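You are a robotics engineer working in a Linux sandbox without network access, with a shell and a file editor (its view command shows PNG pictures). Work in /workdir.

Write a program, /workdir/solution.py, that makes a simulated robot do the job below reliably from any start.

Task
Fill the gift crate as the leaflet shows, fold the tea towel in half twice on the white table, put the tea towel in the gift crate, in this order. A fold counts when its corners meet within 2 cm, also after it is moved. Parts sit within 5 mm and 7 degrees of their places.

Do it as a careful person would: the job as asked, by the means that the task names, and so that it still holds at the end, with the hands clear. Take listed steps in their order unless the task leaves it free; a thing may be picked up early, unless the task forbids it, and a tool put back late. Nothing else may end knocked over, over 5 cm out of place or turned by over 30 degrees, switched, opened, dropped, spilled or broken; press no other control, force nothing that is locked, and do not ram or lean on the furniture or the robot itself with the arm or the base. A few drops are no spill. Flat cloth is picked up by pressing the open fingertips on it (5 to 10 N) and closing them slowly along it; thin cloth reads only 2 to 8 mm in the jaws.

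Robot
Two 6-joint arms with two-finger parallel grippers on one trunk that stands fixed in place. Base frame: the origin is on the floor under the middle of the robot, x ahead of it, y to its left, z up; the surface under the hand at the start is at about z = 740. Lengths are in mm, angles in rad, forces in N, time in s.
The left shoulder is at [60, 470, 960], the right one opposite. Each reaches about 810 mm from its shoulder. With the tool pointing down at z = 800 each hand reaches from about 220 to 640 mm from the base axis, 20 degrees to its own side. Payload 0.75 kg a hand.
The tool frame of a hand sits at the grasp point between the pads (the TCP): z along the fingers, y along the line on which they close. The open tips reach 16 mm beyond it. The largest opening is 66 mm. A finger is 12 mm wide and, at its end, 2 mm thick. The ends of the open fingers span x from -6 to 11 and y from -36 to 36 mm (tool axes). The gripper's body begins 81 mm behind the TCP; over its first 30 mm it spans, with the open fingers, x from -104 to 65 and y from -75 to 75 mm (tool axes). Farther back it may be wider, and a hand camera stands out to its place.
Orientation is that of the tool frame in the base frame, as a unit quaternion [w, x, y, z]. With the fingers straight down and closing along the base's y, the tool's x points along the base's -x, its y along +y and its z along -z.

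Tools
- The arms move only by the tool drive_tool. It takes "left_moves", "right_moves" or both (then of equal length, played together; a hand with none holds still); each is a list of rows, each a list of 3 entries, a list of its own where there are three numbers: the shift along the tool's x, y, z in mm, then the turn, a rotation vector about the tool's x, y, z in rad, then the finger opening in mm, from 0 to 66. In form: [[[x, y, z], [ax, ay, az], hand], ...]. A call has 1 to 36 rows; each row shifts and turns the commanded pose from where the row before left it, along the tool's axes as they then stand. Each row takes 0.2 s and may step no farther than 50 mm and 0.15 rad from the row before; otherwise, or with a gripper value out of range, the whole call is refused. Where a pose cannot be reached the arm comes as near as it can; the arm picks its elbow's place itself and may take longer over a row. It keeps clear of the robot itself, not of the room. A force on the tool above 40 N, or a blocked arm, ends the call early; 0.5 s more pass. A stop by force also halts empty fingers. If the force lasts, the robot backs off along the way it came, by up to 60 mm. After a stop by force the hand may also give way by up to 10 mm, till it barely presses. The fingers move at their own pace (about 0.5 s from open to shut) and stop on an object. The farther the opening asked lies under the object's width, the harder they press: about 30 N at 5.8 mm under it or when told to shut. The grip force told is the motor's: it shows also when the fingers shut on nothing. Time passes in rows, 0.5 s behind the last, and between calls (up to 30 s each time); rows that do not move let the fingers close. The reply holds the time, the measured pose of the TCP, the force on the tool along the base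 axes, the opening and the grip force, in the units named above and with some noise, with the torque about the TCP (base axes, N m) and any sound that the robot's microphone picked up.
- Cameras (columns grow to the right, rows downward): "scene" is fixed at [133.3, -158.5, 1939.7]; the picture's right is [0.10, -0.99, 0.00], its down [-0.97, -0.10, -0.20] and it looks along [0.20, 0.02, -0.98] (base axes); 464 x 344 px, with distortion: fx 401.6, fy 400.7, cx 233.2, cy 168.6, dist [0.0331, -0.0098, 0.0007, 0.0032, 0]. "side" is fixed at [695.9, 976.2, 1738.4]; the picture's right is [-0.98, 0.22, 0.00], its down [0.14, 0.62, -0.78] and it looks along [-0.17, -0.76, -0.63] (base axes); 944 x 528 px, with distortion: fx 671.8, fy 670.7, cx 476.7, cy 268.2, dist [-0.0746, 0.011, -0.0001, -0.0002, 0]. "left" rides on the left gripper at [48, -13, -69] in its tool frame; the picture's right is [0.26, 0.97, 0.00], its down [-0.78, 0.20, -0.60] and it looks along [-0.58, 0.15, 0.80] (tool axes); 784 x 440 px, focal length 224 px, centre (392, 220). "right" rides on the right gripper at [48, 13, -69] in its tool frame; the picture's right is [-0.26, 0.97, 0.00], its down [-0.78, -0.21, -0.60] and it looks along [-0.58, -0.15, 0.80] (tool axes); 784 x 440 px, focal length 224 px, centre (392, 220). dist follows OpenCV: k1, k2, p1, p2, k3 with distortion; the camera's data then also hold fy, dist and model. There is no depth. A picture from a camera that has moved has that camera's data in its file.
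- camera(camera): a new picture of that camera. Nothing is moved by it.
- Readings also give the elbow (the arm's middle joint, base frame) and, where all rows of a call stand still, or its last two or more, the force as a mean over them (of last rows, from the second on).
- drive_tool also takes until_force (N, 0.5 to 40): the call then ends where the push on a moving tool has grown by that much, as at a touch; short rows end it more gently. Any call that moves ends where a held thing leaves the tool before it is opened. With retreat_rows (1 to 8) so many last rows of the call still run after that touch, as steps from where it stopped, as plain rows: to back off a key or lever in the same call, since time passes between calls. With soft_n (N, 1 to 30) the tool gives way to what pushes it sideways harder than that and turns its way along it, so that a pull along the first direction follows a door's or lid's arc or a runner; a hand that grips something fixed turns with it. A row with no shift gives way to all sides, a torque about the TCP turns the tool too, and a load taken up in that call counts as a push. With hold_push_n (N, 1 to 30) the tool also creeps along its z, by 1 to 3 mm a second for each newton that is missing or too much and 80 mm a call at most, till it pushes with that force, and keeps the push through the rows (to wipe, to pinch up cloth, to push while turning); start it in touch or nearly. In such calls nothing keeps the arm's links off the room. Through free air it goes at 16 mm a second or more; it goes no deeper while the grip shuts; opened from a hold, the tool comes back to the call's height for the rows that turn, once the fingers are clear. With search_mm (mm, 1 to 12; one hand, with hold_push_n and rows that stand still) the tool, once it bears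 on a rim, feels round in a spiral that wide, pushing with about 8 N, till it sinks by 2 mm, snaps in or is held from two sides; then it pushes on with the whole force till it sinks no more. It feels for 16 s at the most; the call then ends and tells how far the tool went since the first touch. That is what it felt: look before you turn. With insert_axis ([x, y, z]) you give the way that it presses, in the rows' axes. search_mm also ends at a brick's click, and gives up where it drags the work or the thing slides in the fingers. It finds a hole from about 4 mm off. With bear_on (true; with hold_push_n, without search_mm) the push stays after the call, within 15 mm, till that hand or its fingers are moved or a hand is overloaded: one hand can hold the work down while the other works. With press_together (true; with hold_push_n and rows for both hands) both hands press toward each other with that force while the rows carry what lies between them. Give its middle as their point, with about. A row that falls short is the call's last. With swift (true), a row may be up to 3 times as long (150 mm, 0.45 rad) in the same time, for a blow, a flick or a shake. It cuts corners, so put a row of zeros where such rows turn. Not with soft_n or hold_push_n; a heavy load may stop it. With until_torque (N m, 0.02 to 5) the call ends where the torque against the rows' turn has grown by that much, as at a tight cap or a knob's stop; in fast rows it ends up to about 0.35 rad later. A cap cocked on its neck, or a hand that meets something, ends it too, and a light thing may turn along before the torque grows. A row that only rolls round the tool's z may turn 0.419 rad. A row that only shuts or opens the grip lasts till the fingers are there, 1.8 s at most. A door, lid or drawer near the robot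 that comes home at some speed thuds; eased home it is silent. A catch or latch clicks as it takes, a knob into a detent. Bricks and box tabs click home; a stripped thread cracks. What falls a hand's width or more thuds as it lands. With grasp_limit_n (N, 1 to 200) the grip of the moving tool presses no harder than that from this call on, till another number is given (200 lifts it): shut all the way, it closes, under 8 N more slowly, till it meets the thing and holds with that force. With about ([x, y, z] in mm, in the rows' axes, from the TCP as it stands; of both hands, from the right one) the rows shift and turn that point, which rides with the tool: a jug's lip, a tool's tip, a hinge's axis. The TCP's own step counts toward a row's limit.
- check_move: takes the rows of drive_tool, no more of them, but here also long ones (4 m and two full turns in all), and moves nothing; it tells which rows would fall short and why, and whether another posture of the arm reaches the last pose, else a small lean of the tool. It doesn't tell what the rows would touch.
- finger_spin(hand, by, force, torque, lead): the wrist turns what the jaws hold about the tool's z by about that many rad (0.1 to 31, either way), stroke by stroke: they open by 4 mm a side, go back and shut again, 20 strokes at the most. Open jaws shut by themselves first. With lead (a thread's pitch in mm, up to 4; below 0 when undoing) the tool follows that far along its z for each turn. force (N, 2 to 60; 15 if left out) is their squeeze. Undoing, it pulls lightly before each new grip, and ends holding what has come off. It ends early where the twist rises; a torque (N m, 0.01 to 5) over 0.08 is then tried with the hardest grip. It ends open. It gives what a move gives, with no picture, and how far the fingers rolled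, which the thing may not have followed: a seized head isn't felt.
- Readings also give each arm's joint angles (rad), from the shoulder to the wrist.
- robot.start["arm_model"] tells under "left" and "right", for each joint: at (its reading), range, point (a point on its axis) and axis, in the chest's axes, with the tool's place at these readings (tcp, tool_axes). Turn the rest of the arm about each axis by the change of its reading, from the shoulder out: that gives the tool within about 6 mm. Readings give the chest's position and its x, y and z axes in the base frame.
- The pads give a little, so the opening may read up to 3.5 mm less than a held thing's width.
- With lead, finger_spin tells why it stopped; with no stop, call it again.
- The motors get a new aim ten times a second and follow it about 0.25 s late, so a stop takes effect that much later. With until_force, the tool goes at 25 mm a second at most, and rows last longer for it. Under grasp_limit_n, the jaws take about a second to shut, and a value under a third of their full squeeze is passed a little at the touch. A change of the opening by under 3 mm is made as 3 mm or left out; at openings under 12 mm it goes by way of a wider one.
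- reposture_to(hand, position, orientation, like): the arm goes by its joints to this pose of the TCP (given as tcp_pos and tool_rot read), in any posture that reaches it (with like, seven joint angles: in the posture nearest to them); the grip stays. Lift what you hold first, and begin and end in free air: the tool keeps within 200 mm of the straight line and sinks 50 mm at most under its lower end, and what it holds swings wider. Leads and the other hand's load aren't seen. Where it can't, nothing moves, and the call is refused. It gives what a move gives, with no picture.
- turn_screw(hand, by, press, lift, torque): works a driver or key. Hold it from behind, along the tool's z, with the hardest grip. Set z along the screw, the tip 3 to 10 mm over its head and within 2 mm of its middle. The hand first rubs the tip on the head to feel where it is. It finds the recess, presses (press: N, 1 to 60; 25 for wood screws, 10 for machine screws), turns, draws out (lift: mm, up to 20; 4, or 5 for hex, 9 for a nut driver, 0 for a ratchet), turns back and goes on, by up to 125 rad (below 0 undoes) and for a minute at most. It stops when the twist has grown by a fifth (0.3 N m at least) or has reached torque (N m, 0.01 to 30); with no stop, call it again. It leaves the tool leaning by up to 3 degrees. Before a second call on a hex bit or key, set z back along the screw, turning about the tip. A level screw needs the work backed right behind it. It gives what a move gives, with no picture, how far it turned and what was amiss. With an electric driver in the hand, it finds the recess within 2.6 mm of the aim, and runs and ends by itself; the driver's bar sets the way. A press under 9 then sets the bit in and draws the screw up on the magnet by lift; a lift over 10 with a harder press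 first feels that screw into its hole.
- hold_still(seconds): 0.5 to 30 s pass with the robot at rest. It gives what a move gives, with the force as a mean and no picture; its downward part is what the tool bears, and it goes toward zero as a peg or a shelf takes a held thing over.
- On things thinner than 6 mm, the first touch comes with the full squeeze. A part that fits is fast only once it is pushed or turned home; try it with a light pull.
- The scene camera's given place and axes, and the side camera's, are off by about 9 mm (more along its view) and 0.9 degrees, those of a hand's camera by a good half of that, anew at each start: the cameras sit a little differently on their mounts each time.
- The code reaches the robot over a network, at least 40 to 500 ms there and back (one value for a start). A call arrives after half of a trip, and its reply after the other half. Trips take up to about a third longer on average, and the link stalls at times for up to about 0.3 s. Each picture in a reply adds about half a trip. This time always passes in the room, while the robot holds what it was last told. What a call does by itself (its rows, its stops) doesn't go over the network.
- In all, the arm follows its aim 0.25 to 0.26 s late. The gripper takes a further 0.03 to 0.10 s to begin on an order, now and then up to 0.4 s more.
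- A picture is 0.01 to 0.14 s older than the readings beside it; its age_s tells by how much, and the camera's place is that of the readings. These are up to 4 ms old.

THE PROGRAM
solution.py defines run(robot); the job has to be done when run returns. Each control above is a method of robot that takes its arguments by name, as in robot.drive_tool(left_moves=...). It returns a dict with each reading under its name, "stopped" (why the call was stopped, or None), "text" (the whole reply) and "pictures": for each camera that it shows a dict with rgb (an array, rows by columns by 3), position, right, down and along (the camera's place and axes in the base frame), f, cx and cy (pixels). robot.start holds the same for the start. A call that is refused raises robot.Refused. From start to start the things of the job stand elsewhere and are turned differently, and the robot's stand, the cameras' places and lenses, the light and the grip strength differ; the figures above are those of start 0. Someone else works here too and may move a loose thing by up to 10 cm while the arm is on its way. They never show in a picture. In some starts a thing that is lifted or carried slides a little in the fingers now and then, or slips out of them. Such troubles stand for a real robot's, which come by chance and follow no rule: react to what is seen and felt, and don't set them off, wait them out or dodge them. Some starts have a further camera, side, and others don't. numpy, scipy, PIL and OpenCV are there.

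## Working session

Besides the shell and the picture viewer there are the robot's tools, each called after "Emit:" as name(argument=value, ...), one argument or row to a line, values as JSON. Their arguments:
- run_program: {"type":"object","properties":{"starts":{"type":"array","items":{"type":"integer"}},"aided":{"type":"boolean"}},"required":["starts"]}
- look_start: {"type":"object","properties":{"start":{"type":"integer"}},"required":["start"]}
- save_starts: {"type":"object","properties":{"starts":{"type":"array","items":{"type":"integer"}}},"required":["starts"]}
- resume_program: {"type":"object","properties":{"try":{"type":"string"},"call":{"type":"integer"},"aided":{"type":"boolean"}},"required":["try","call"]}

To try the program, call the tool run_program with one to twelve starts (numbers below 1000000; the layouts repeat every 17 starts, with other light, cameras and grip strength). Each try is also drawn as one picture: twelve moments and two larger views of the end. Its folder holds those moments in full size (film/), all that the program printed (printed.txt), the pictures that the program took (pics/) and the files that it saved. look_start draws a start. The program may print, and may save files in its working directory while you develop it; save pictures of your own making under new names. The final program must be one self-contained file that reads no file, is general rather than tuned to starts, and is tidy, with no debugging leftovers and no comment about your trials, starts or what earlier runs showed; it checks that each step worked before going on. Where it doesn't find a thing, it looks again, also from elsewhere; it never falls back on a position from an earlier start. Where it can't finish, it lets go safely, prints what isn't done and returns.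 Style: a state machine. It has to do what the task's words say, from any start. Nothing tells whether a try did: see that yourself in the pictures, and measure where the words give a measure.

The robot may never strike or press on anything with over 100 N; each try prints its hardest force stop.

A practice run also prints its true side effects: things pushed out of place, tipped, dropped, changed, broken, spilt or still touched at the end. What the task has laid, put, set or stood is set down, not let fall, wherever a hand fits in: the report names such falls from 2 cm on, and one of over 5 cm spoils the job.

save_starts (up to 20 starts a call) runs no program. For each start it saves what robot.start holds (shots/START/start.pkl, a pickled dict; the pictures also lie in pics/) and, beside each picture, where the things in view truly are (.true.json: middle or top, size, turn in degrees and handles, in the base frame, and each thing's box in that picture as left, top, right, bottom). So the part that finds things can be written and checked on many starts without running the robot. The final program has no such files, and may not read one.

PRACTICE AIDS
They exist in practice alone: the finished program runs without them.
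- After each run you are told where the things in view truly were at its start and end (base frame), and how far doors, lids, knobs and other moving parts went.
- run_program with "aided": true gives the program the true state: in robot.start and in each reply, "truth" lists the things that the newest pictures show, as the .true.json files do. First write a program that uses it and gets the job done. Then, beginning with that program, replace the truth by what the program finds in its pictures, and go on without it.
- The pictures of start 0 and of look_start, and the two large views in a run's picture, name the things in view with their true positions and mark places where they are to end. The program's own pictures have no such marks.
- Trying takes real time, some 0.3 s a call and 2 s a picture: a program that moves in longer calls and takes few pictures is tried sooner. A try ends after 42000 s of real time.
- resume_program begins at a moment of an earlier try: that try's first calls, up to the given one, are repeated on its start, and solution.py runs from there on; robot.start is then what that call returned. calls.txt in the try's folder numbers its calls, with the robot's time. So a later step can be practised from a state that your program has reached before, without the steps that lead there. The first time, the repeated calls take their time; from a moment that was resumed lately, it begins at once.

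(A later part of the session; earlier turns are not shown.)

```bash
cd /workdir; cat src/h_fill.py | sed -n 1,330p
```

```text
# --------------------------------------------------------------------------
# Filling the crate. Each step returns the state that follows it.
# --------------------------------------------------------------------------

State = enum.Enum("State", "SURVEY NEXT_PART FIND_PART PICK CARRY HAND_OVER SET_ASIDE PLACE CHECK_PART RESCUE_PART "
                           "MAKE_ROOM LIFT_TOWEL TAKE_DIAGONAL TAKE_EDGE SPREAD TAKE_END FIRST_FOLD TURN_TOWEL "
                           "PEEL_CORNERS CLAMP_CORNERS SECOND_FOLD TAKE_FOLDED STOW RESCUE_TOWEL INSPECT RETURN_CRATE DONE")
HOPS = [(0, 0), (2.7, 0), (2.7, 180), (2.7, 65), (2.7, -115), (2.7, -65), (2.7, 115), (5, 0), (5, 180)]  # mm, degrees


class Packer:
    def __init__(self, bench):
        self.bench = bench
        self.left, self.right = bench.arms
        self.part = None

    def survey(self):
        """Find all the things, and calibrate the arms and the scene camera on them."""
        bench = self.bench
        for arm in bench.arms:
            bench.align(arm)
        bench.park()
        above = bench.look()
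        finders = {DIVIDER_IN_BLOCK: find_divider, FULL_HOLDER: find_holder, LEAFLET: find_leaflet}
        finders.update({jar: functools.partial(find_jar, jar) for jar in JARS.values()})
        for model, find in finders.items():
            fit = find(above, *WORK_AREA)
            bench.mark(model, *((above, fit) if fit else bench.search(find)))
        self.note_places(above)
        bench.locate_crate()
        bench.move(bench.aside(self.right))
        view, fit = bench.acquire(self.left, DIVIDER_IN_BLOCK, find_divider, 300)
        bench.sighted(view, bench.marks[DIVIDER_IN_BLOCK], fit)
        bench.recognise(view, FULL_HOLDER, 7, 0.03)
        bench.observe(bench.peek(self.left, fit.pose[:3, 3], 260, 0.9, 0.5), DIVIDER_IN_BLOCK)
        for yaw, lean in ((-1.6, 0.3), (-0.9, 0.0)):
            bench.go(self.left, pose((400, 80, 930), downward(yaw, lean)))
            bench.observe(bench.look(self.left), CRATE)
        self.note_places(above)
        return State.NEXT_PART

    def note_places(self, above):
        bench = self.bench
        above.T = above.placed(bench.scene.error)
        bench.edges = table_edges(above)
        block, holder = bench.marks[DIVIDER_IN_BLOCK].pose, bench.marks[FULL_HOLDER].pose
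        bench.fixtures.update({HOLDER: holder, LEAFLET: bench.marks[LEAFLET].pose, BLOCK: block})
        for part in bench.parts:
            if part.model is DIVIDER:
                part.pose = block @ IN_BLOCK
            else:
                part.pose = holder @ IN_HOLDER[part.name] if part.name in IN_HOLDER else bench.marks[part.model].pose
        heap = bench.towel_points(above, cell=7, z=TABLE + 20) - 20 * UP
        bench.heap = [(Solid(np.vstack([heap, (heap + heap.mean(0)) / 2 + 55 * UP])), pose())] if len(heap) else []
        dbg('places', *[err(p, p.pose)[:2] for p in bench.parts], vec(*bench.edges), bench.marks[LEAFLET].pose[:2, 3], heap.mean(0))  # DEV

    def next_part(self):
        self.part = next((part for part in self.bench.parts if not part.packed), None)
        if self.part is None:
            return State.MAKE_ROOM
        return State.FIND_PART if self.part.pose is None else State.PICK

    def find_part(self):
        """Look for a part that is not where it was: in its stand, which may have been moved, or anywhere else."""
        bench, part, tried, found = self.bench, self.part, [], []
        bench.forget(part)
        for view, lead in ((view, lead) for view, area in bench.views(part.last) for lead in self.leads(part, view, *area)):
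            if not any(lead.model is other.model and lead.model.alike(lead.pose, other.pose) for other in tried):
                tried.append(lead)
                found.append(self.confirm(part, view, lead))
                if found[-1][0] < 0.42:
                    break
        doubt, fit = cheapest(found)
        if doubt > 0.6:
            raise Trouble("it is nowhere to be seen")
        if fit.model is DIVIDER_IN_BLOCK:
            bench.fixtures[BLOCK] = standing(fit.pose)
            part.pose = bench.fixtures[BLOCK] @ IN_BLOCK
        elif HOLDER in fit.model.members:
            bench.fixtures[HOLDER] = standing(fit.pose)
            for utensil in bench.parts[bench.parts.index(part):]:
                if utensil is part or utensil.pose is not None and utensil.pose[2, 2] > 0.9:
                    utensil.pose = bench.fixtures[HOLDER] @ IN_HOLDER[utensil.name]
        else:
            part.pose = bench.resting(part.model, fit.pose)
        part.finds.append(part.pose)
        dbg('found', part.name, doubt, err(part, part.pose))  # DEV
        return State.PICK

    def leads(self, part, view, low, high):
        """The fits within reach of what looks like the part in a view: upright, in a stand or not, and lying."""
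        bench, jar = self.bench, part.model in JARS.values()
        view = bench.masked(view, models=[LEAFLET, *JARS.values()] + [CRATE] * (not jar))
        if jar:
            finders = [functools.partial(find_jar, part.model)]
        elif part.model is DIVIDER:
            finders = [find_divider, functools.partial(find_divider, model=DIVIDER)]
        else:
            finders = [functools.partial(find_holder, model=FULL_HOLDER if part.model is SPOON else DIPPER_IN_HOLDER)]
        for find in finders + [functools.partial(find_lying, part.model)]:
            fit = find(view, low, high)
            dbg('  lead', view.arm and view.arm.side, fit.merit, fit.pose[:3, 3].round(), fit.pose[:3, 2]) if fit else 0  # DEV
            if fit is not None and min(norm((fit.pose[:3, 3] - arm.shoulder)[:2]) for arm in bench.arms) < 760:
                yield fit

    def confirm(self, part, view, lead):
        """Follow up a lead with two close looks. Gives the doubt that is left, from 0 to 1, and the fit."""
        bench, model = self.bench, lead.model
        middle = apply(lead.pose, model.middle)
        arm, rise = bench.nearest(middle), (view.eye - middle) / (view.eye - middle)[2]
        bench.move(bench.aside(bench.other(arm)))
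        views = [bench.masked(bench.peek(arm, middle, 230, yaw)) for yaw in (-0.5, 0.5)]
        options = []
        for height in (0, 18, 36) if model is part.model else (0,):  # it may lie on something
            fit = Belief(shifted(lead.pose, height * rise), (7, 7, 4), (0.05, 0.05, 0.08), pose(middle + height * rise))
            for close in views + views[:1]:
                fit = model.refit(close, fit, bench.crate)
            T = fit.pose @ (pose() if model is part.model else IN_HOLDER.get(part.name, IN_BLOCK))
            merits = [part.model.refit(close, Belief(T, 1.5, 0.015), bench.crate).merit for close in views]
            failures = sum(part.model.alike(T, earlier) for earlier in part.finds)
            options.append((1 - np.mean(merits) + 0.08 * failures + height / 400, fit))
            dbg('  confirm', height, vec(*merits), failures, apply(T, part.model.middle), T[:3, 2], err(part, T))  # DEV
        return cheapest(options)

    def get_clear(self, part):
        """Let go of all but a part that is still properly held, and rise."""
        bench = self.bench
        if part.arm is not None and not part.grip.fits(part.arm.width) and 1.2 < part.arm.width < part.grip.width:
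            self.put_away(part)
        if part.arm is not None and not part.grip.fits(part.arm.width):
            part.last, part.arm = part.arm.pose @ part.in_hand, None
        elif part.pose is not None:
            part.last, part.pose = part.pose, None
        part.packed = False
        for arm in sorted(bench.arms, key=lambda arm: arm is part.arm):
            if arm is not part.arm:
                bench.squeeze(arm, max(arm.opening, arm.width + 10))
            bench.withdraw(arm, 45 * (UP if arm is part.arm else -arm.goal[:3, 2]))

    def rescue_part(self):
        """After a mishap: see where the crate stands, and go on with the part if it is still held."""
        bench, part = self.bench, self.part
        missed = part.arm is None and part.pose is not None and not part.packed
        self.get_clear(part)
        bench.follow_crate()
        if part.arm is None:
            at_home = norm(gap(part.last, bench.crate @ part.home)[:2]) < 10 and part.last[2, 2] > 0.9
            return State.CHECK_PART if at_home and not missed else State.FIND_PART
        bench.check_load(part)
        return State.CARRY

    def ways(self, arm, part, T, placing=False):
        return accesses(arm, part, T, self.bench.obstacles(part), self.bench.heap, placing)

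    def placings(self, part):
        return self.ways(self.right, part, self.bench.crate @ part.home, True)

    def best_pick(self, part, T, placings):
        """(cost, arm, grip, turned pose) for the best way to get a part from T into the crate without setting it down."""
        direct = cheapest((pick[0] + placing[0], self.right, *pick[1:]) for pick in self.ways(self.right, part, T)
                          for placing in placings if pick[1] is placing[1])
        if direct[1] is not None or part.model in JARS.values():
            return direct
        cost, pick = handover(part, self.left, self.ways(self.left, part, T), self.right, placings)[:2]
        return direct if pick is None else (cost, self.left, *pick[1:])

    def sight(self, arm, part, belief, models):
        """What is known of the part's pose after a look with the hand's camera, to which some models are fitted in turn."""
        view, fit = self.bench.look(arm, alone=True), belief
        for model in models:
            fit = model.refit(view, fit)
        dbg('  sight', part.name, fit.count, fit.merit, g6(fit.x), 'err', err(part, fit.pose))  # DEV
        if fit.merit < (0.4 if isinstance(belief, Belief) and part.arm is None else 0.2):
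            raise Trouble("it is not where it was")
        return fit

    def close_in(self, arm, part, grip, T, shift, turn):
        """Guide the hand onto a part that is expected at T, and shut it. Gives the part's pose in the hand."""
        bench, holder = self.bench, self.bench.fixtures[HOLDER]
        belief, models = Belief(T, shift, turn, pose(apply(T, part.model.middle))), [part.model]
        if part.name in IN_HOLDER and part.model.alike(T, holder @ IN_HOLDER[part.name]):
            models.insert(0, joined((HOLDER, inv(T) @ holder), (part.model, pose())))  # this shows better how far away it is
        grip.cost += 1  # unless it works, another grip comes first next time
        oblique = side_look(arm, T @ grip.tool, bench.surroundings(arm)) if grip.width < 30 else None
        if oblique is not None:
            bench.go(arm, oblique, OPEN)
            with contextlib.suppress(Trouble):
                belief = self.sight(arm, part, belief, models)
        bench.go(arm, backed(belief.pose @ grip.tool, 65), OPEN)
        belief = self.sight(arm, part, belief, models)
        bench.move(Path(arm).open(grip.wide).line(backed(belief.pose @ grip.tool, 28), 25))
        bench.settle(arm, tries=1)
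        T = self.sight(arm, part, belief, models).pose
        bench.move(Path(arm).line(backed(T @ grip.tool, 24)).line(T @ grip.tool, 12))
        if grip.scrapes:
            bench.move(Path(arm).correct(height=False).by(np.clip(gap(arm.goal, arm.pose)[2], -2, 3) * UP + 0.5 * UP))
        else:
            bench.settle(arm, within=2.0, tries=1)
        bench.squeeze(arm, 0)
        dbg('  closed', arm.width, g6(gap(T @ grip.tool, arm.pose)))  # DEV
        if not grip.fits(arm.width) or arm.width < 0.6 * grip.width:
            raise Trouble("the fingers missed it")
        grip.cost -= 1
        held = inv(arm.pose) @ T
        return shifted(held, -EY * apply(held @ grip.tool, TIP)[1])

    def take(self, part, arm, grip, T):
        bench = self.bench
        dbg('pick', part.name, arm.side, gs(grip))  # DEV
        bench.make_way(bench.other(arm), T, 450)
        part.in_hand = self.close_in(arm, part, grip, T, vec(7, 7, 2), vec(0.015, 0.015, 0.02))
        part.arm, part.grip, part.pose = arm, grip, None
        bench.forget(part)
        bench.move(Path(arm).by(8 * UP).line(reachable(arm, arm.goal, 48 * UP), 14))
        bench.check_load(part)

    def pick(self):
        part = self.part
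        choice = self.best_pick(part, part.pose, self.placings(part))
        if choice[1] is None:
            choice = cheapest((cost, arm, grip, T) for arm in self.bench.arms
                              for cost, grip, T in self.ways(arm, part, part.pose))
        if choice[1] is None:
            raise Trouble("no hand can take it")
        self.take(part, *choice[1:])
        return State.CARRY

    def carry(self):
        """Choose how the part gets from the hand that holds it to its place."""
        part, placings = self.part, self.placings(self.part)
        if part.arm is self.right and any(placing[1] is part.grip for placing in placings):
            return State.PLACE
        if part.arm is self.left and part.model not in JARS.values():
            return State.HAND_OVER
        return State.SET_ASIDE

    def hand_over(self):
        bench, part, giver, taker = self.bench, self.part, self.left, self.right
        plan = handover(part, giver, [(0, part.grip)], taker, self.placings(part))
        if plan[1] is None:
            return State.SET_ASIDE
        _, _, (_, grip, _), T, turn = plan
        dbg('hand over', gs(grip), plan[0], T[:3, 3], heading(T[:3, 0]), heading(turn[:3, 0]))  # DEV
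        bench.make_way(taker, T, 250)
        bench.go(giver, T @ inv(part.in_hand))
        bench.check_load(part)
        held = self.close_in(taker, part, grip, giver.pose @ part.in_hand @ turn, 4.0, 0.025)
        bench.squeeze(giver, part.grip.wide)
        part.arm, part.grip, part.in_hand = taker, grip, held
        bench.move(Path(giver).line(backed(giver.goal, 50), 25))
        return State.PLACE

    def free_places(self, part, wish):
        """Poses in which the held part can be set on the table: standing ones first, and those nearest to a wish."""
        bench = self.bench
        room = bench.free_space(bench.things(part) + bench.heap)
        spots, space = FLOOR[::8, ::8].reshape(-1, 3), room[::8, ::8].ravel()
        cost = np.linalg.norm(spots - wish, axis=1) + 300 * ramp(space, 75, 30) + 1e4 * (space < 26)
        attitudes = [ROUND[:1]] * (part.model in JARS.values()) + [[turn @ part.model.lying for turn in ROUND[::3]]]
        for attitude in attitudes:
            for spot, turn in itertools.product(spots[np.argsort(cost)[:70]], attitude):
                if at_floor(room, spot + apply(turn, part.model.points)).min() > 5:
                    T = access(part.arm, part, pose(spot) @ turn, part.grip, part.grip.wide, bench.obstacles())[1]
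                    if T is not None:
                        yield T

    def put_down(self, part, T):
        bench, arm = self.bench, part.arm
        seat = T @ inv(part.in_hand)
        bench.go(arm, shifted(seat, 40 * UP))
        bench.move(Path(arm).line(shifted(seat, 8 * UP), 15))
        bench.settle(arm, tries=1)
        bench.move(Path(arm).line(shifted(seat, -2.5 * UP), 3))
        self.let_go(part, T, part.grip.wide)

    def let_go(self, part, T, opening):
        bench, arm = self.bench, part.arm
        bench.squeeze(arm, opening)
        part.arm, part.pose = None, T
        away = [reachable(arm, backed(arm.goal, distance), rise * UP) for rise, distance in ((0, 25), (12, 50), (20, 70))]
        path = Path(arm).line(away[0], 12)
        for T, opening in zip(away[1:], (opening, OPEN)):
            if arm.strain(T) < math.inf:
                path.open(opening).line(T)
        bench.move(path)

    def set_aside(self):
        """Put the part where it can be taken with a better grip, or by the other hand."""
        bench, part, placings = self.bench, self.part, self.placings(self.part)
        for T in self.free_places(part, vec(420, -20, TABLE)):
            if self.best_pick(part, T, placings)[1] is not None:
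                dbg('set aside', T[:3, 3])  # DEV
                self.put_down(part, T)
                return State.PICK
        raise Trouble("there is no room to set it down")

    def put_away(self, part):
        """Set a held part on the nearest free place."""
        for T in itertools.islice(self.free_places(part, at_height(part.arm.pose[:3, 3], TABLE)), 1):
            self.put_down(part, T)

    def watch(self, part):
        """Measure the held part against the crate; a thin one from the side as well."""
        bench = self.bench
        bench.check_load(part, *map(bench.look_at_crate, bench.arms[part.model in JARS.values():]))

    def vantage(self, point, tool):
        """A pose from which the left hand's camera sees a point under the right hand at `tool`.

        That is best from the hand's side, and not along a wall of the crate.
        """
        obstacles = self.bench.obstacles() + [(hand(OPEN), shifted(tool, z * UP)) for z in (0, -50)]

        def cost(T):
            sight = at_height(point - (T @ self.left.seat)[:3, 3], 0)
            askew = abs(wrap(heading(sight) - heading(self.bench.crate[:3, 0]), math.pi / 2))
            return (20 * ramp(clearance(hand(OPEN), T, obstacles, 40), 40, 20) + self.left.strain(T) / 2 + norm(sight) / 100
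                    + 3 * abs(unit(sight) @ toward(tool_yaw(tool))) + 2.5 * ramp(askew, 0.3, 0.08))
        return min((gaze(self.left, point, distance, yaw, 0.85) for distance in range(220, 460, 40)
                    for yaw in (0, -0.4, 0.4, -0.8, 0.8)), key=cost)

    def thread(self, arm, part, T, end):
        """Start the divider into its slots, first at one `end` and then at the other. Tells whether both are in.

        It leans, so that an edge leads, and is swept across each slot as it comes down.
        """
        def held(along, across, depths, roll):
            span = 2 * DIVIDER.high[0] * end
```

```bash
cd /workdir; cat src/h_fill.py | sed -n 330,500p; cat src/g_bench.py
```

```text
            span = 2 * DIVIDER.high[0] * end
            R = rot((0, np.subtract(*depths) / span, np.subtract(*across) / span)) @ rot(roll * EX)
            return T @ pose((along * end, np.mean(across), part.entry - np.mean(depths)), R) @ inv(part.in_hand)

        def awkwardness(side):
            tool = held(0, (0, 0), (0, 0), -side * 12 * DEG)
            return arm.strain(tool) + 5 * ramp(clearance(hand(6), tool, [(hand(OPEN), self.left.pose)]), 30, 10)
        side = min((1, -1), key=awkwardness)
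        path = Path(arm)
        for rows, along, across, depths, roll in (
                (4, -2.5, (-4.2, -4), (-5, -22), 12), (4, -2.5, (-4.2, -4), (4.5, -16), 12),
                (11, -2.5, (3.8, -4), (10.5, -14), 12), (5, 4, (2, -4.2), (10, -8), 11),
                (5, 4, (2, -4.2), (10, 5), 11), (11, 4, (1, 4.2), (10, 11.5), 11), (4, 1.5, (0, 0), (12, 12), 0)):
            path.line(held(along, side * vec(*across), depths, -side * roll * DEG), rows=rows)
        self.bench.move(path)
        self.bench.move(Path(arm).by(min(gap(arm.pose, arm.goal)[2], 0) * UP, 2))
        self.watch(part)
        off = gap(np.eye(4), inv(T) @ arm.pose @ part.in_hand)
        dbg('  thread', end, g6(off), g6(gap(arm.goal, arm.pose)), arm.force, seat_err(part))  # DEV
        return abs(off[4]) < 2.3 * DEG and off[2] + DIVIDER.high[0] * abs(off[4]) < part.entry - 4

    def sink(self, arm, part, T):
        """Lower the part to T. Where it meets an edge, lift it off and try next to that place."""
        for radius, angle in HOPS:
            seat = shifted(T, radius * toward(tool_yaw(arm.goal) + angle * DEG)) @ inv(part.in_hand)
            height, stalls = gap(seat, arm.pose)[2], 0
            if radius:
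                self.bench.move(Path(arm).line(shifted(arm.goal, (arm.pose - arm.goal)[2, 3] * UP + 4 * UP), 4)
                                .line(shifted(seat, (height + 4) * UP), 3))
                self.bench.settle(arm, within=0.8, tries=1)
            while height > 1.0 and stalls < 2:
                if not stalls:
                    free = arm.pose @ part.in_hand
                press = 5 if height > part.entry - 7 else 14
                path = Path(arm).correct(0 if stalls else 0.8, height=False)
                self.bench.move(path.line(shifted(seat, max(height - press, -2.5) * UP), press / 3))
                before, height = height, gap(seat, arm.pose)[2]
                dbg('  sink', radius, angle, g6(gap(seat, arm.pose)), arm.force)  # DEV
                stalls = stalls + 1 if height > before - 2 else 0
            if height < 8:
                return
            if part.name in IN_HOLDER:  # its foot stuck while the hand drifted on, which has turned it in the fingers
                pads, T_now = arm.pose @ PADS, arm.pose @ part.in_hand
                shaft, drift = apply(inv(pads), T_now[:3, 3]), at_height(gap(free, T_now)[:3], 0) @ pads[:3, :3]
                part.in_hand = PADS @ pose(R=rot(np.cross(drift, shaft) * EY / (shaft @ shaft))) @ inv(pads) @ T_now
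        raise Trouble("it does not go in")

    def centre(self, arm, part, home):
        """Nudge a jar that stands in its bay to the middle of it."""
        bench = self.bench
        for _ in range(2):
            self.watch(part)
            off = at_height(gap(arm.pose @ part.in_hand, bench.crate @ home)[:3], 0)
            dbg('  centre', off, seat_err(part))  # DEV
            if norm(off) < 1.8:
                return
            bench.move(Path(arm).by(5 * UP, 3).by(off, 2).wait(1).by(-5 * UP, 2.5))

    def place(self):
        bench, part, arm = self.bench, self.part, self.right
        cost, turned = access(arm, part, bench.crate @ part.home, part.grip, part.grip.ajar, bench.obstacles())
        if turned is None:
            return State.SET_ASIDE
        home = inv(bench.crate) @ turned
        dbg('place', part.name, cost)  # DEV

        def above(height):
            return shifted(bench.crate @ home, (part.entry + height) * UP) @ inv(part.in_hand)
        bench.go(arm, above(25))
        if part.model not in JARS.values():
            bench.go(self.left, self.vantage(turned[:3, 3] + 45 * UP, above(25)), OPEN)
        for end in (1, -1, -1, 1):
            for height in (14, 12) if part.model is DIVIDER else (6, 3):
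                self.watch(part)
                bench.move(Path(arm).line(above(height), 10))
                bench.settle(arm, within=0.8)
            if part.model is not DIVIDER or self.thread(arm, part, bench.crate @ home, end):
                break
            bench.withdraw(arm, 32 * UP, 8)
        else:
            raise Trouble("one end has missed its slot")
        self.sink(arm, part, bench.crate @ home)
        if part.model in JARS.values():
            self.centre(arm, part, home)
        part.packed = True
        self.let_go(part, bench.crate @ home, part.grip.ajar)
        return State.CHECK_PART

    def sighting(self, part, views):
        """The doubt, from 0 to 1, and the part's pose, as these views show it about its place in the crate."""
        bench = self.bench
        home = bench.crate @ part.home
        fit, merits = Belief(home, (3, 3, 4), part.wobble, home @ pose(part.model.middle)), []
        for view in views:
            fit = part.model.refit(bench.masked(view, part), fit, bench.crate)
            merits += [fit.merit] * fit.count
            dbg('verify', part.name, view.arm.side, fit.count, fit.merit, g6(self.misfit(part, fit.pose)), 'true', seat_err(part))  # DEV
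        return 1 - np.mean(merits) if len(merits) > 14 else 1.0, fit.pose

    def misfit(self, part, T):
        """How the part's middle at T is shifted and turned from its place."""
        middle = pose(part.model.middle)
        return gap(np.eye(4), inv(self.bench.crate @ part.home @ middle) @ T @ middle)

    def seated(self, part, T):
        off = self.misfit(part, T)
        slack = min(3.8 + 0.6 * part.retries, 5) if part.model in JARS.values() else 6
        return norm(off[:2]) < slack and abs(off[2]) < 5 and norm(off[3:5]) < 6 * DEG

    def check_part(self):
        """See that the part sits in its place; in doubt, look again from above."""
        bench, part, arm = self.bench, self.part, self.right
        jar = part.model in JARS.values()
        part.packed = True
        views = [bench.look_at_crate(arm) for arm in bench.arms[jar:]]
        if not jar:
            bench.move(bench.aside(self.left))
        sightings = [self.sighting(part, views)]
        if sightings[0][0] < 0.4 and self.seated(part, sightings[0][1]):
            return State.NEXT_PART
        views = []
        for yaw, lean in ((-0.7, 0.4), (0.7, 0.4), (0, 0.1)):
            bench.go(arm, gaze(arm, (bench.crate @ part.home)[:3, 3], 230 + part.model.high[2], yaw, lean), OPEN)
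            views.append(bench.look_at_crate(arm))
            if len(views) > 1:
                sightings.append(self.sighting(part, views[-2:]))
                if sightings[-1][0] < 0.52 and self.seated(part, sightings[-1][1]):
                    return State.NEXT_PART
        part.last = part.pose = bench.resting(part.model, cheapest(sightings)[1])
        part.packed, part.retries = False, part.retries + 1
        dbg('NOT SEATED')  # DEV
        if part.retries > 3:
            raise Trouble("it does not sit in its place")
        return State.PICK

    def wall_grip(self, way):
        """The best grip on a wall, in the crate's frame, to slide the crate by `way`."""
        bench, arm, options = self.bench, self.right, []
        for turn, yaw, lean in itertools.product(QUARTERS, (90, -90), (0, 15, 30)):
            point = apply(turn, (Crate.INNER + 4, 0, 30)) + 20 * abs(turn[0, 0]) * EY
            tool = turn @ Grip(apply(inv(turn), point), yaw, lean, 8).tool
            T, lead = bench.crate @ tool, (bench.crate @ turn)[:3, 0] @ unit(way)
            if clearance(hand(26), T, bench.obstacles()) > 3:
                options.append((arm.strain(T) + arm.strain(shifted(T, way)) - 9 * abs(lead) - lead, tool))
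        return cheapest(options)[1]

    def slide_crate(self, place):
        """Take the crate by a wall and slide it to a place."""
        bench, arm = self.bench, self.right
        for _ in range(4):
            bench.follow_crate()
            way = place - bench.crate[:3, 3]
            dbg('slide', way, heading(bench.crate[:3, 0]) / DEG, LOG.truth.get('gift crate', {}).get('centre'))  # DEV
            if norm(way) < 18:
                return
            tool = self.wall_grip(way)
            if tool is None:
                break
            bench.go(arm, backed(bench.crate @ tool, 70), OPEN)
            bench.look_at_crate(arm)
            bench.move(Path(arm).open(30).line(backed(bench.crate @ tool, 28), 25))
            bench.settle(arm, tries=1)
            bench.move(Path(arm).line(bench.crate @ tool, 12).open(0).wait(1))
            held = arm.pose
            try:
                if 3 < arm.width < 12:
                    bench.move(Path(arm).by(way + 4 * unit(way) + 2 * UP, 2).by(-2 * UP, 2))  # slowly, or the jars wander
            finally:
                bench.marks[CRATE] = bench.survey.landmark(shifted(bench.crate, gap(held, arm.pose)[:3]))
                bench.move(Path(arm).open(30).wait(1).by(50 * UP, 15))
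        raise Trouble("the crate does not slide")


# --------------------------------------------------------------------------
# The bench: what stands where, and moving and looking among it
# --------------------------------------------------------------------------

WORK_AREA, CELL = ((190, -680), (810, 520)), 3.0
FLOOR = floor_plan(*WORK_AREA, CELL, TABLE)


def near(T, reach):
    return T[:2, 3] - reach, T[:2, 3] + reach


def at_floor(grid, points):
    """The values under points of a grid that is laid out like FLOOR."""
    return sample(grid, (np.asarray(points) - FLOOR[0, 0])[:, 1::-1] / CELL)


def standing(T, z=TABLE):
    return level(at_height(T[:3, 3], z), heading(T[:3, 0]))


def table_edges(view):
    """Where the white table ends toward the robot, and on the left."""
    light = np.nan_to_num(view.read(view.shades.min(-1), FLOOR), nan=-3)
    x, y = FLOOR[:, 0, 0], FLOOR[0, :, 1]
    along_x = np.percentile(light[:, abs(y) < 330], 70, axis=1)
    along_y = np.percentile(light[abs(x - 460) < 150], 70, axis=0)
    rise, fall = (ndimage.gaussian_filter1d(np.exp(profile), 2, order=1) for profile in (along_x, along_y))
    return x[(rise * (x < 340)).argmax()], y[(fall * (y > 250)).argmin()]


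class Bench(Rig):
    def __init__(self, robot):
        super().__init__(robot)
        self.parts = leaflet_parts()
        self.marks = {}  # model: landmark, for the things that stand still
        self.fixtures = {}  # model: pose, for the holder, the leaflet and the block
        self.heap = []  # the room that the crumpled towel takes up, as an obstacle
        self.edges = None  # the table's near x and its left y

    @property
    def crate(self):
        return self.marks[CRATE].pose

    def other(self, arm):
        return self.left if arm is self.right else self.right

    def nearest(self, point):
        return self.left if point[1] > 0 else self.right

    def resting(self, model, T):
        """The pose near T in which a thing stands or lies on the table or the crate's floor; T if it leans on something."""
        middle = model.middle
        ground = TABLE + Crate.FLOOR * (abs(apply(inv(self.crate) @ T, middle)[:2]).max() < Crate.INNER)
        flat = level(at_height(apply(T, middle), ground), heading(T[:3, 2]) + math.pi / 2) @ model.lying
        for still in (standing(T, ground), flat):
            if still[:3, 2] @ T[:3, 2] > 0.98 and norm(apply(still, middle) - apply(T, middle)) < 7:
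                return still
        return T

    def forget(self, part):
        """The part, with its stand, no longer serves as a landmark."""
        self.marks = {model: mark for model, mark in self.marks.items() if part.model not in model.members}

    def load(self, arm):
        return next((part for part in self.parts if part.arm is arm), None)

    def things(self, without=None):
        """The rigid things on the table, each with its pose."""
        found = list(self.fixtures.items())
        found += [(part.model, part.pose) for part in self.parts
                  if part.pose is not None and part is not without and not part.packed]
        if CRATE in self.marks:
            found += [(CRATE, self.crate)] + [(part.model, self.crate @ part.home) for part in self.parts if part.packed]
        return found

    def obstacles(self, without=None):
        return [(ROOM, pose(-5 * UP))] + self.things(without)

    def surroundings(self, arm):
        """All that an arm has to pass: the obstacles, the towel, and the other arm with its load."""
        other = self.other(arm)
        found, load = self.obstacles() + [(hand(round(other.width)), other.pose)], self.load(other)
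        found += [(Solid(other.parts()[-2]), pose())] + self.heap
        return found + ([] if load is None else [(load.model, other.pose @ load.in_hand)])

    def free_space(self, things):
        """For each point of FLOOR, how far it is from these things and from the table's edges."""
        free = ((FLOOR[..., 0] > self.edges[0]) & (FLOOR[..., 1] < self.edges[1])).astype(np.uint8)
        for solid, T in things:
            cells = (apply(T, solid.points) - FLOOR[0, 0])[:, 1::-1] / CELL
            cv2.fillConvexPoly(free, cv2.convexHull(cells.round().astype(np.int32)), 0)
        return ndimage.distance_transform_edt(free) * CELL

    def way(self, arm, T, opening=None):
        return route(arm, T, arm.opening if opening is None else opening, self.load(arm), self.surroundings(arm))

    def go(self, arm, T, opening=None):
        self.move(self.way(arm, T, opening))

    def aside(self, arm):
        """The way to a place where the arm covers nothing; with a load it stays over the table."""
        place = (280, 690 * arm.outward, 990) if self.load(arm) is None else (360, 435 * arm.outward - 135, 920)
        return self.way(arm, pose(place, downward(0.3 * arm.outward)))

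    def park(self):
        self.move(*map(self.aside, self.arms))

    def make_way(self, arm, T, reach):
        if norm(arm.pose[:3, 3] - T[:3, 3]) < reach:
            self.move(self.aside(arm))

    def squeeze(self, arm, opening):
        self.move(Path(arm).open(opening).wait(1))

    def withdraw(self, arm, d, step=12.0):
        """Go straight by d, as far as that is in reach."""
        self.move(Path(arm).line(reachable(arm, arm.goal, d), step))

    def peek(self, arm, point, distance, yaw=0.0, lean=0.25):
        self.go(arm, gaze(arm, point, distance, yaw, lean), OPEN)
        return self.look(arm)

    def mark(self, model, view, fit):
        self.marks[model] = self.survey.landmark(fit.pose)
        self.sighted(view, self.marks[model], fit)

    def recognise(self, view, model, shift=4.0, turn=0.015):
        """Look for a standing thing where it was, and learn from it. Tells whether it shows there."""
        pivot = None if view.arm is None else pose(view.arm.pose[:3, 3])
        fit = model.fit(view, self.marks[model].pose, shift, turn, pivot)
        seen = fit.merit > 0.5 and fit.used.mean() > (0.15 if model is CRATE else 0.5)
        dbg('  rec', view.arm and view.arm.side, model.colour, len(model.parts), fit.count, fit.merit, g6(fit.x)) if fit.count else 0  # DEV
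        if seen:
            self.sighted(view, self.marks[model], fit)
        return seen

    def observe(self, view, first=None):
        """Learn from all the standing things in a view, beginning with one that may be far off."""
        if view.arm is not None and view.arm.width > 50:
            self.seat_camera(view)
        if first is None or self.recognise(view, first, 7.0, 0.035):
            for model in [model for model in self.marks if model is not first]:
                self.recognise(view, model)

    def views(self, last=None):
        """Views to look for a thing in, each with its area: where it was last, then from above, then from all around."""
        if last is not None:
            yield self.peek(self.nearest(last[:3, 3]), at_height(last[:3, 3], TABLE), 330), near(last, 150)
        self.park()
        yield self.look(), WORK_AREA
        spots = [vec(x, y, TABLE) for x in (620, 380) for y in (330, 110, -110, -330, -550)]
        for spot in spots if last is None else sorted(spots, key=lambda spot: norm(spot - last[:3, 3])):
            seeker = self.nearest(spot)
            self.move(self.aside(self.other(seeker)))
            yield self.peek(seeker, spot, 380), near(pose(spot), 230)

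    def search(self, find):
        """The first view that shows a thing, and the fit in it."""
        for view, area in self.views():
            fit = find(view, *area)
            dbg('  search', view.arm and view.arm.side, fit and fit.merit, fit and fit.pose[:3, 3])  # DEV
            if fit is not None:
                return view, fit
        raise Trouble("it is nowhere to be seen")

    def acquire(self, arm, model, find, distance):
        """First sight of a landmark by a hand whose camera may still be off by some degrees."""
        place = self.marks[model].pose
        for yaw, lean in ((0, 0.1), (0.5, 0.3), (-0.5, 0.3)):
            view = self.peek(arm, place[:3, 3], distance, yaw, lean)
            rough = find(view, *near(place, 90))
            guesses = [place]
            if rough is not None:
                turn = wrap(heading(rough.pose[:3, 0]) - heading(place[:3, 0]), math.pi / 2)
                guesses.append(level(rough.pose[:3, 3], heading(place[:3, 0]) + turn))
            fit = max((model.fit(view, guess, shift, 0.05, pose(pivot[:3, 3])) for guess in guesses
                       for shift, pivot in ((18, arm.pose), (10, guess))), key=lambda fit: fit.merit)
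            dbg('  acquire', arm.side, rough and rough.merit, fit.count, fit.merit, g6(fit.x))  # DEV
            if fit.merit > 0.45 and fit.used.mean() > 0.4:
                return view, fit
        raise Trouble("the hand's camera does not show it")

    def locate_crate(self):
        """Find the crate and which way it faces, and calibrate the right arm on it."""
        def weigh(view, fit):
            pivot = None if view.arm is None else pose(view.arm.pose[:3, 3])
            first = fit.pose @ QUARTERS[-round(heading((inv(mark.first) @ fit.pose)[:3, 0]) / (math.pi / 2))]
            fits = [CRATE.fit(view, first @ turn, 2, 0.008, pivot) for turn in QUARTERS]
            best = max(fits, key=lambda fit: fit.merit)
            dbg('  crate', fit.count, [round(f.merit, 2) for f in fits], g6(fit.x))  # DEV
            if best.merit > 0.5:
                self.sighted(view, mark, best)
            merits[:] += [fit.merit for fit in fits]
            mark.turn = QUARTERS[merits.argmax()]
        self.marks.pop(CRATE, None)
        view, fit = self.search(find_crate)
        mark, merits = self.survey.landmark(fit.pose), np.zeros(4)
        self.marks[CRATE] = mark
        weigh(view, fit)
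        weigh(*self.acquire(self.right, CRATE, find_crate, 330))
        for distance, yaw, lean in ((280, 0.7, 0.5), (250, 1.6, 0.1), (250, -0.6, -0.1), (220, -1.5, 0.5)):
            view = self.peek(self.right, self.crate[:3, 3], distance, yaw, lean)
            self.seat_camera(view)
            weigh(view, CRATE.fit(view, self.crate, 7, 0.035, pose(self.right.pose[:3, 3])))

    def follow_crate(self):
        """See from above whether the crate has been moved."""
        self.park()
        view, before = self.masked(self.look()), self.crate
        fit = find_crate(view, *near(before, 130))
        if fit is not None:
            turned = min((fit.pose @ turn for turn in QUARTERS), key=lambda T: norm(gap(before, T)[3:]))
            dbg('  follow', g6(gap(before, turned)))  # DEV
            if norm(gap(before, turned) * (1, 1, 0, 0, 0, 150)) > 8:
                self.mark(CRATE, view, CRATE.fit(view, standing(turned), (4, 4, 1), 0.012))

    def masked(self, view, without=None, models=()):
        """The view with all the parts hidden that are packed or held, and the things of some models."""
        view = copy.copy(view)
        placed = [apply(T, piece) for model, T in self.things() if model in models for piece in model.parts]
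        for part in self.parts:
            if part is not without and (part.packed or part.arm is not None):
                T = self.crate @ part.home if part.packed else part.arm.pose @ part.in_hand
                placed += [apply(T, piece) for piece in part.model.parts]
        view.hidden = view.hidden | view.cover(placed, 1 if models else 3)
        return view

    def towel_pixels(self, view):
        """The largest patches of red checks in a view, as a mask."""
        jars = view.cover([apply(T, model.points) for model, T in self.things() if model in JARS.values()], 3)
        red = (view.shades @ vec(1, -1.8, 0.8) > 0.11) & (view.shades[..., 0] > -1.9) & (view.hidden | jars == 0)
        labels, count = ndimage.label(red, np.ones((3, 3)))
        sizes = np.r_[0, np.bincount(labels.ravel())[1:]]
        return (ndimage.binary_fill_holes((sizes > max(150, sizes.max() / 6))[labels]) > view.hidden).astype(np.uint8)

    def on_towel(self, view, points):
        return sample(255 * self.towel_pixels(view), view.project(points)) > 127

    def towel_points(self, view, area=WORK_AREA, cell=CELL, z=TABLE + 2):
        """The points of a level grid that the towel covers."""
        plan = floor_plan(*area, cell, z)
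        return plan[self.on_towel(view, plan)]

    def look_at_crate(self, arm):
        """A view of the crate, in which it lies exactly where it is thought to stand. Follows it if it has slid."""
        view = self.look(arm)
        bare = self.masked(view)
        fit = CRATE.fit(bare, self.crate, (4, 4, 2), 0.012, pose(arm.pose[:3, 3]))
        dbg('  crate', arm.side, fit.count, fit.merit, g6(fit.x))  # DEV
        if fit.count >= 15 and fit.score > 0.38:
            if arm is self.right and (norm(fit.x[:2]) > 2.5 or abs(fit.x[5]) > 0.012):
                self.mark(CRATE, bare, fit)
            else:
                self.sighted(bare, self.marks[CRATE], fit)
            view.T = bare.T if arm is self.right else self.crate @ inv(fit.pose) @ bare.T
        elif fit.count >= 15 and arm is self.right:
            raise Trouble("the crate is not where it was")
        return view

    def check_load(self, part, *views):
        """Make sure that the hand still holds the part, and measure how."""
        arm = part.arm
        if not part.grip.fits(arm.width):
            raise Trouble("it is not in the fingers")
        grip = part.grip.tool @ PADS
        slip = gap(PADS, part.in_hand @ grip) * (1, 0, 1, 0, 1, 0)  # it can move only in the plane of the pads
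        belief = Belief(arm.pose @ nudged(PADS, slip) @ inv(grip), (2, 0.6, 2), (0.015, 0.05, 0.015), arm.pose @ PADS)
        for view in views or [self.look(arm)]:
            fit = part.model.refit(self.masked(view, part), belief, self.crate if views else None)
            dbg('  load', view.arm.side, part.name, arm.width, fit.count, fit.merit, g6(fit.x), 'err', err(part, fit.pose), rel_err(self, part, fit.pose))  # DEV
            if fit.merit > 0.35 + 0.35 * ramp(norm(fit.x[3:]), 0.06, 0.14):
                belief = fit
        part.in_hand = inv(arm.pose) @ belief.pose
```

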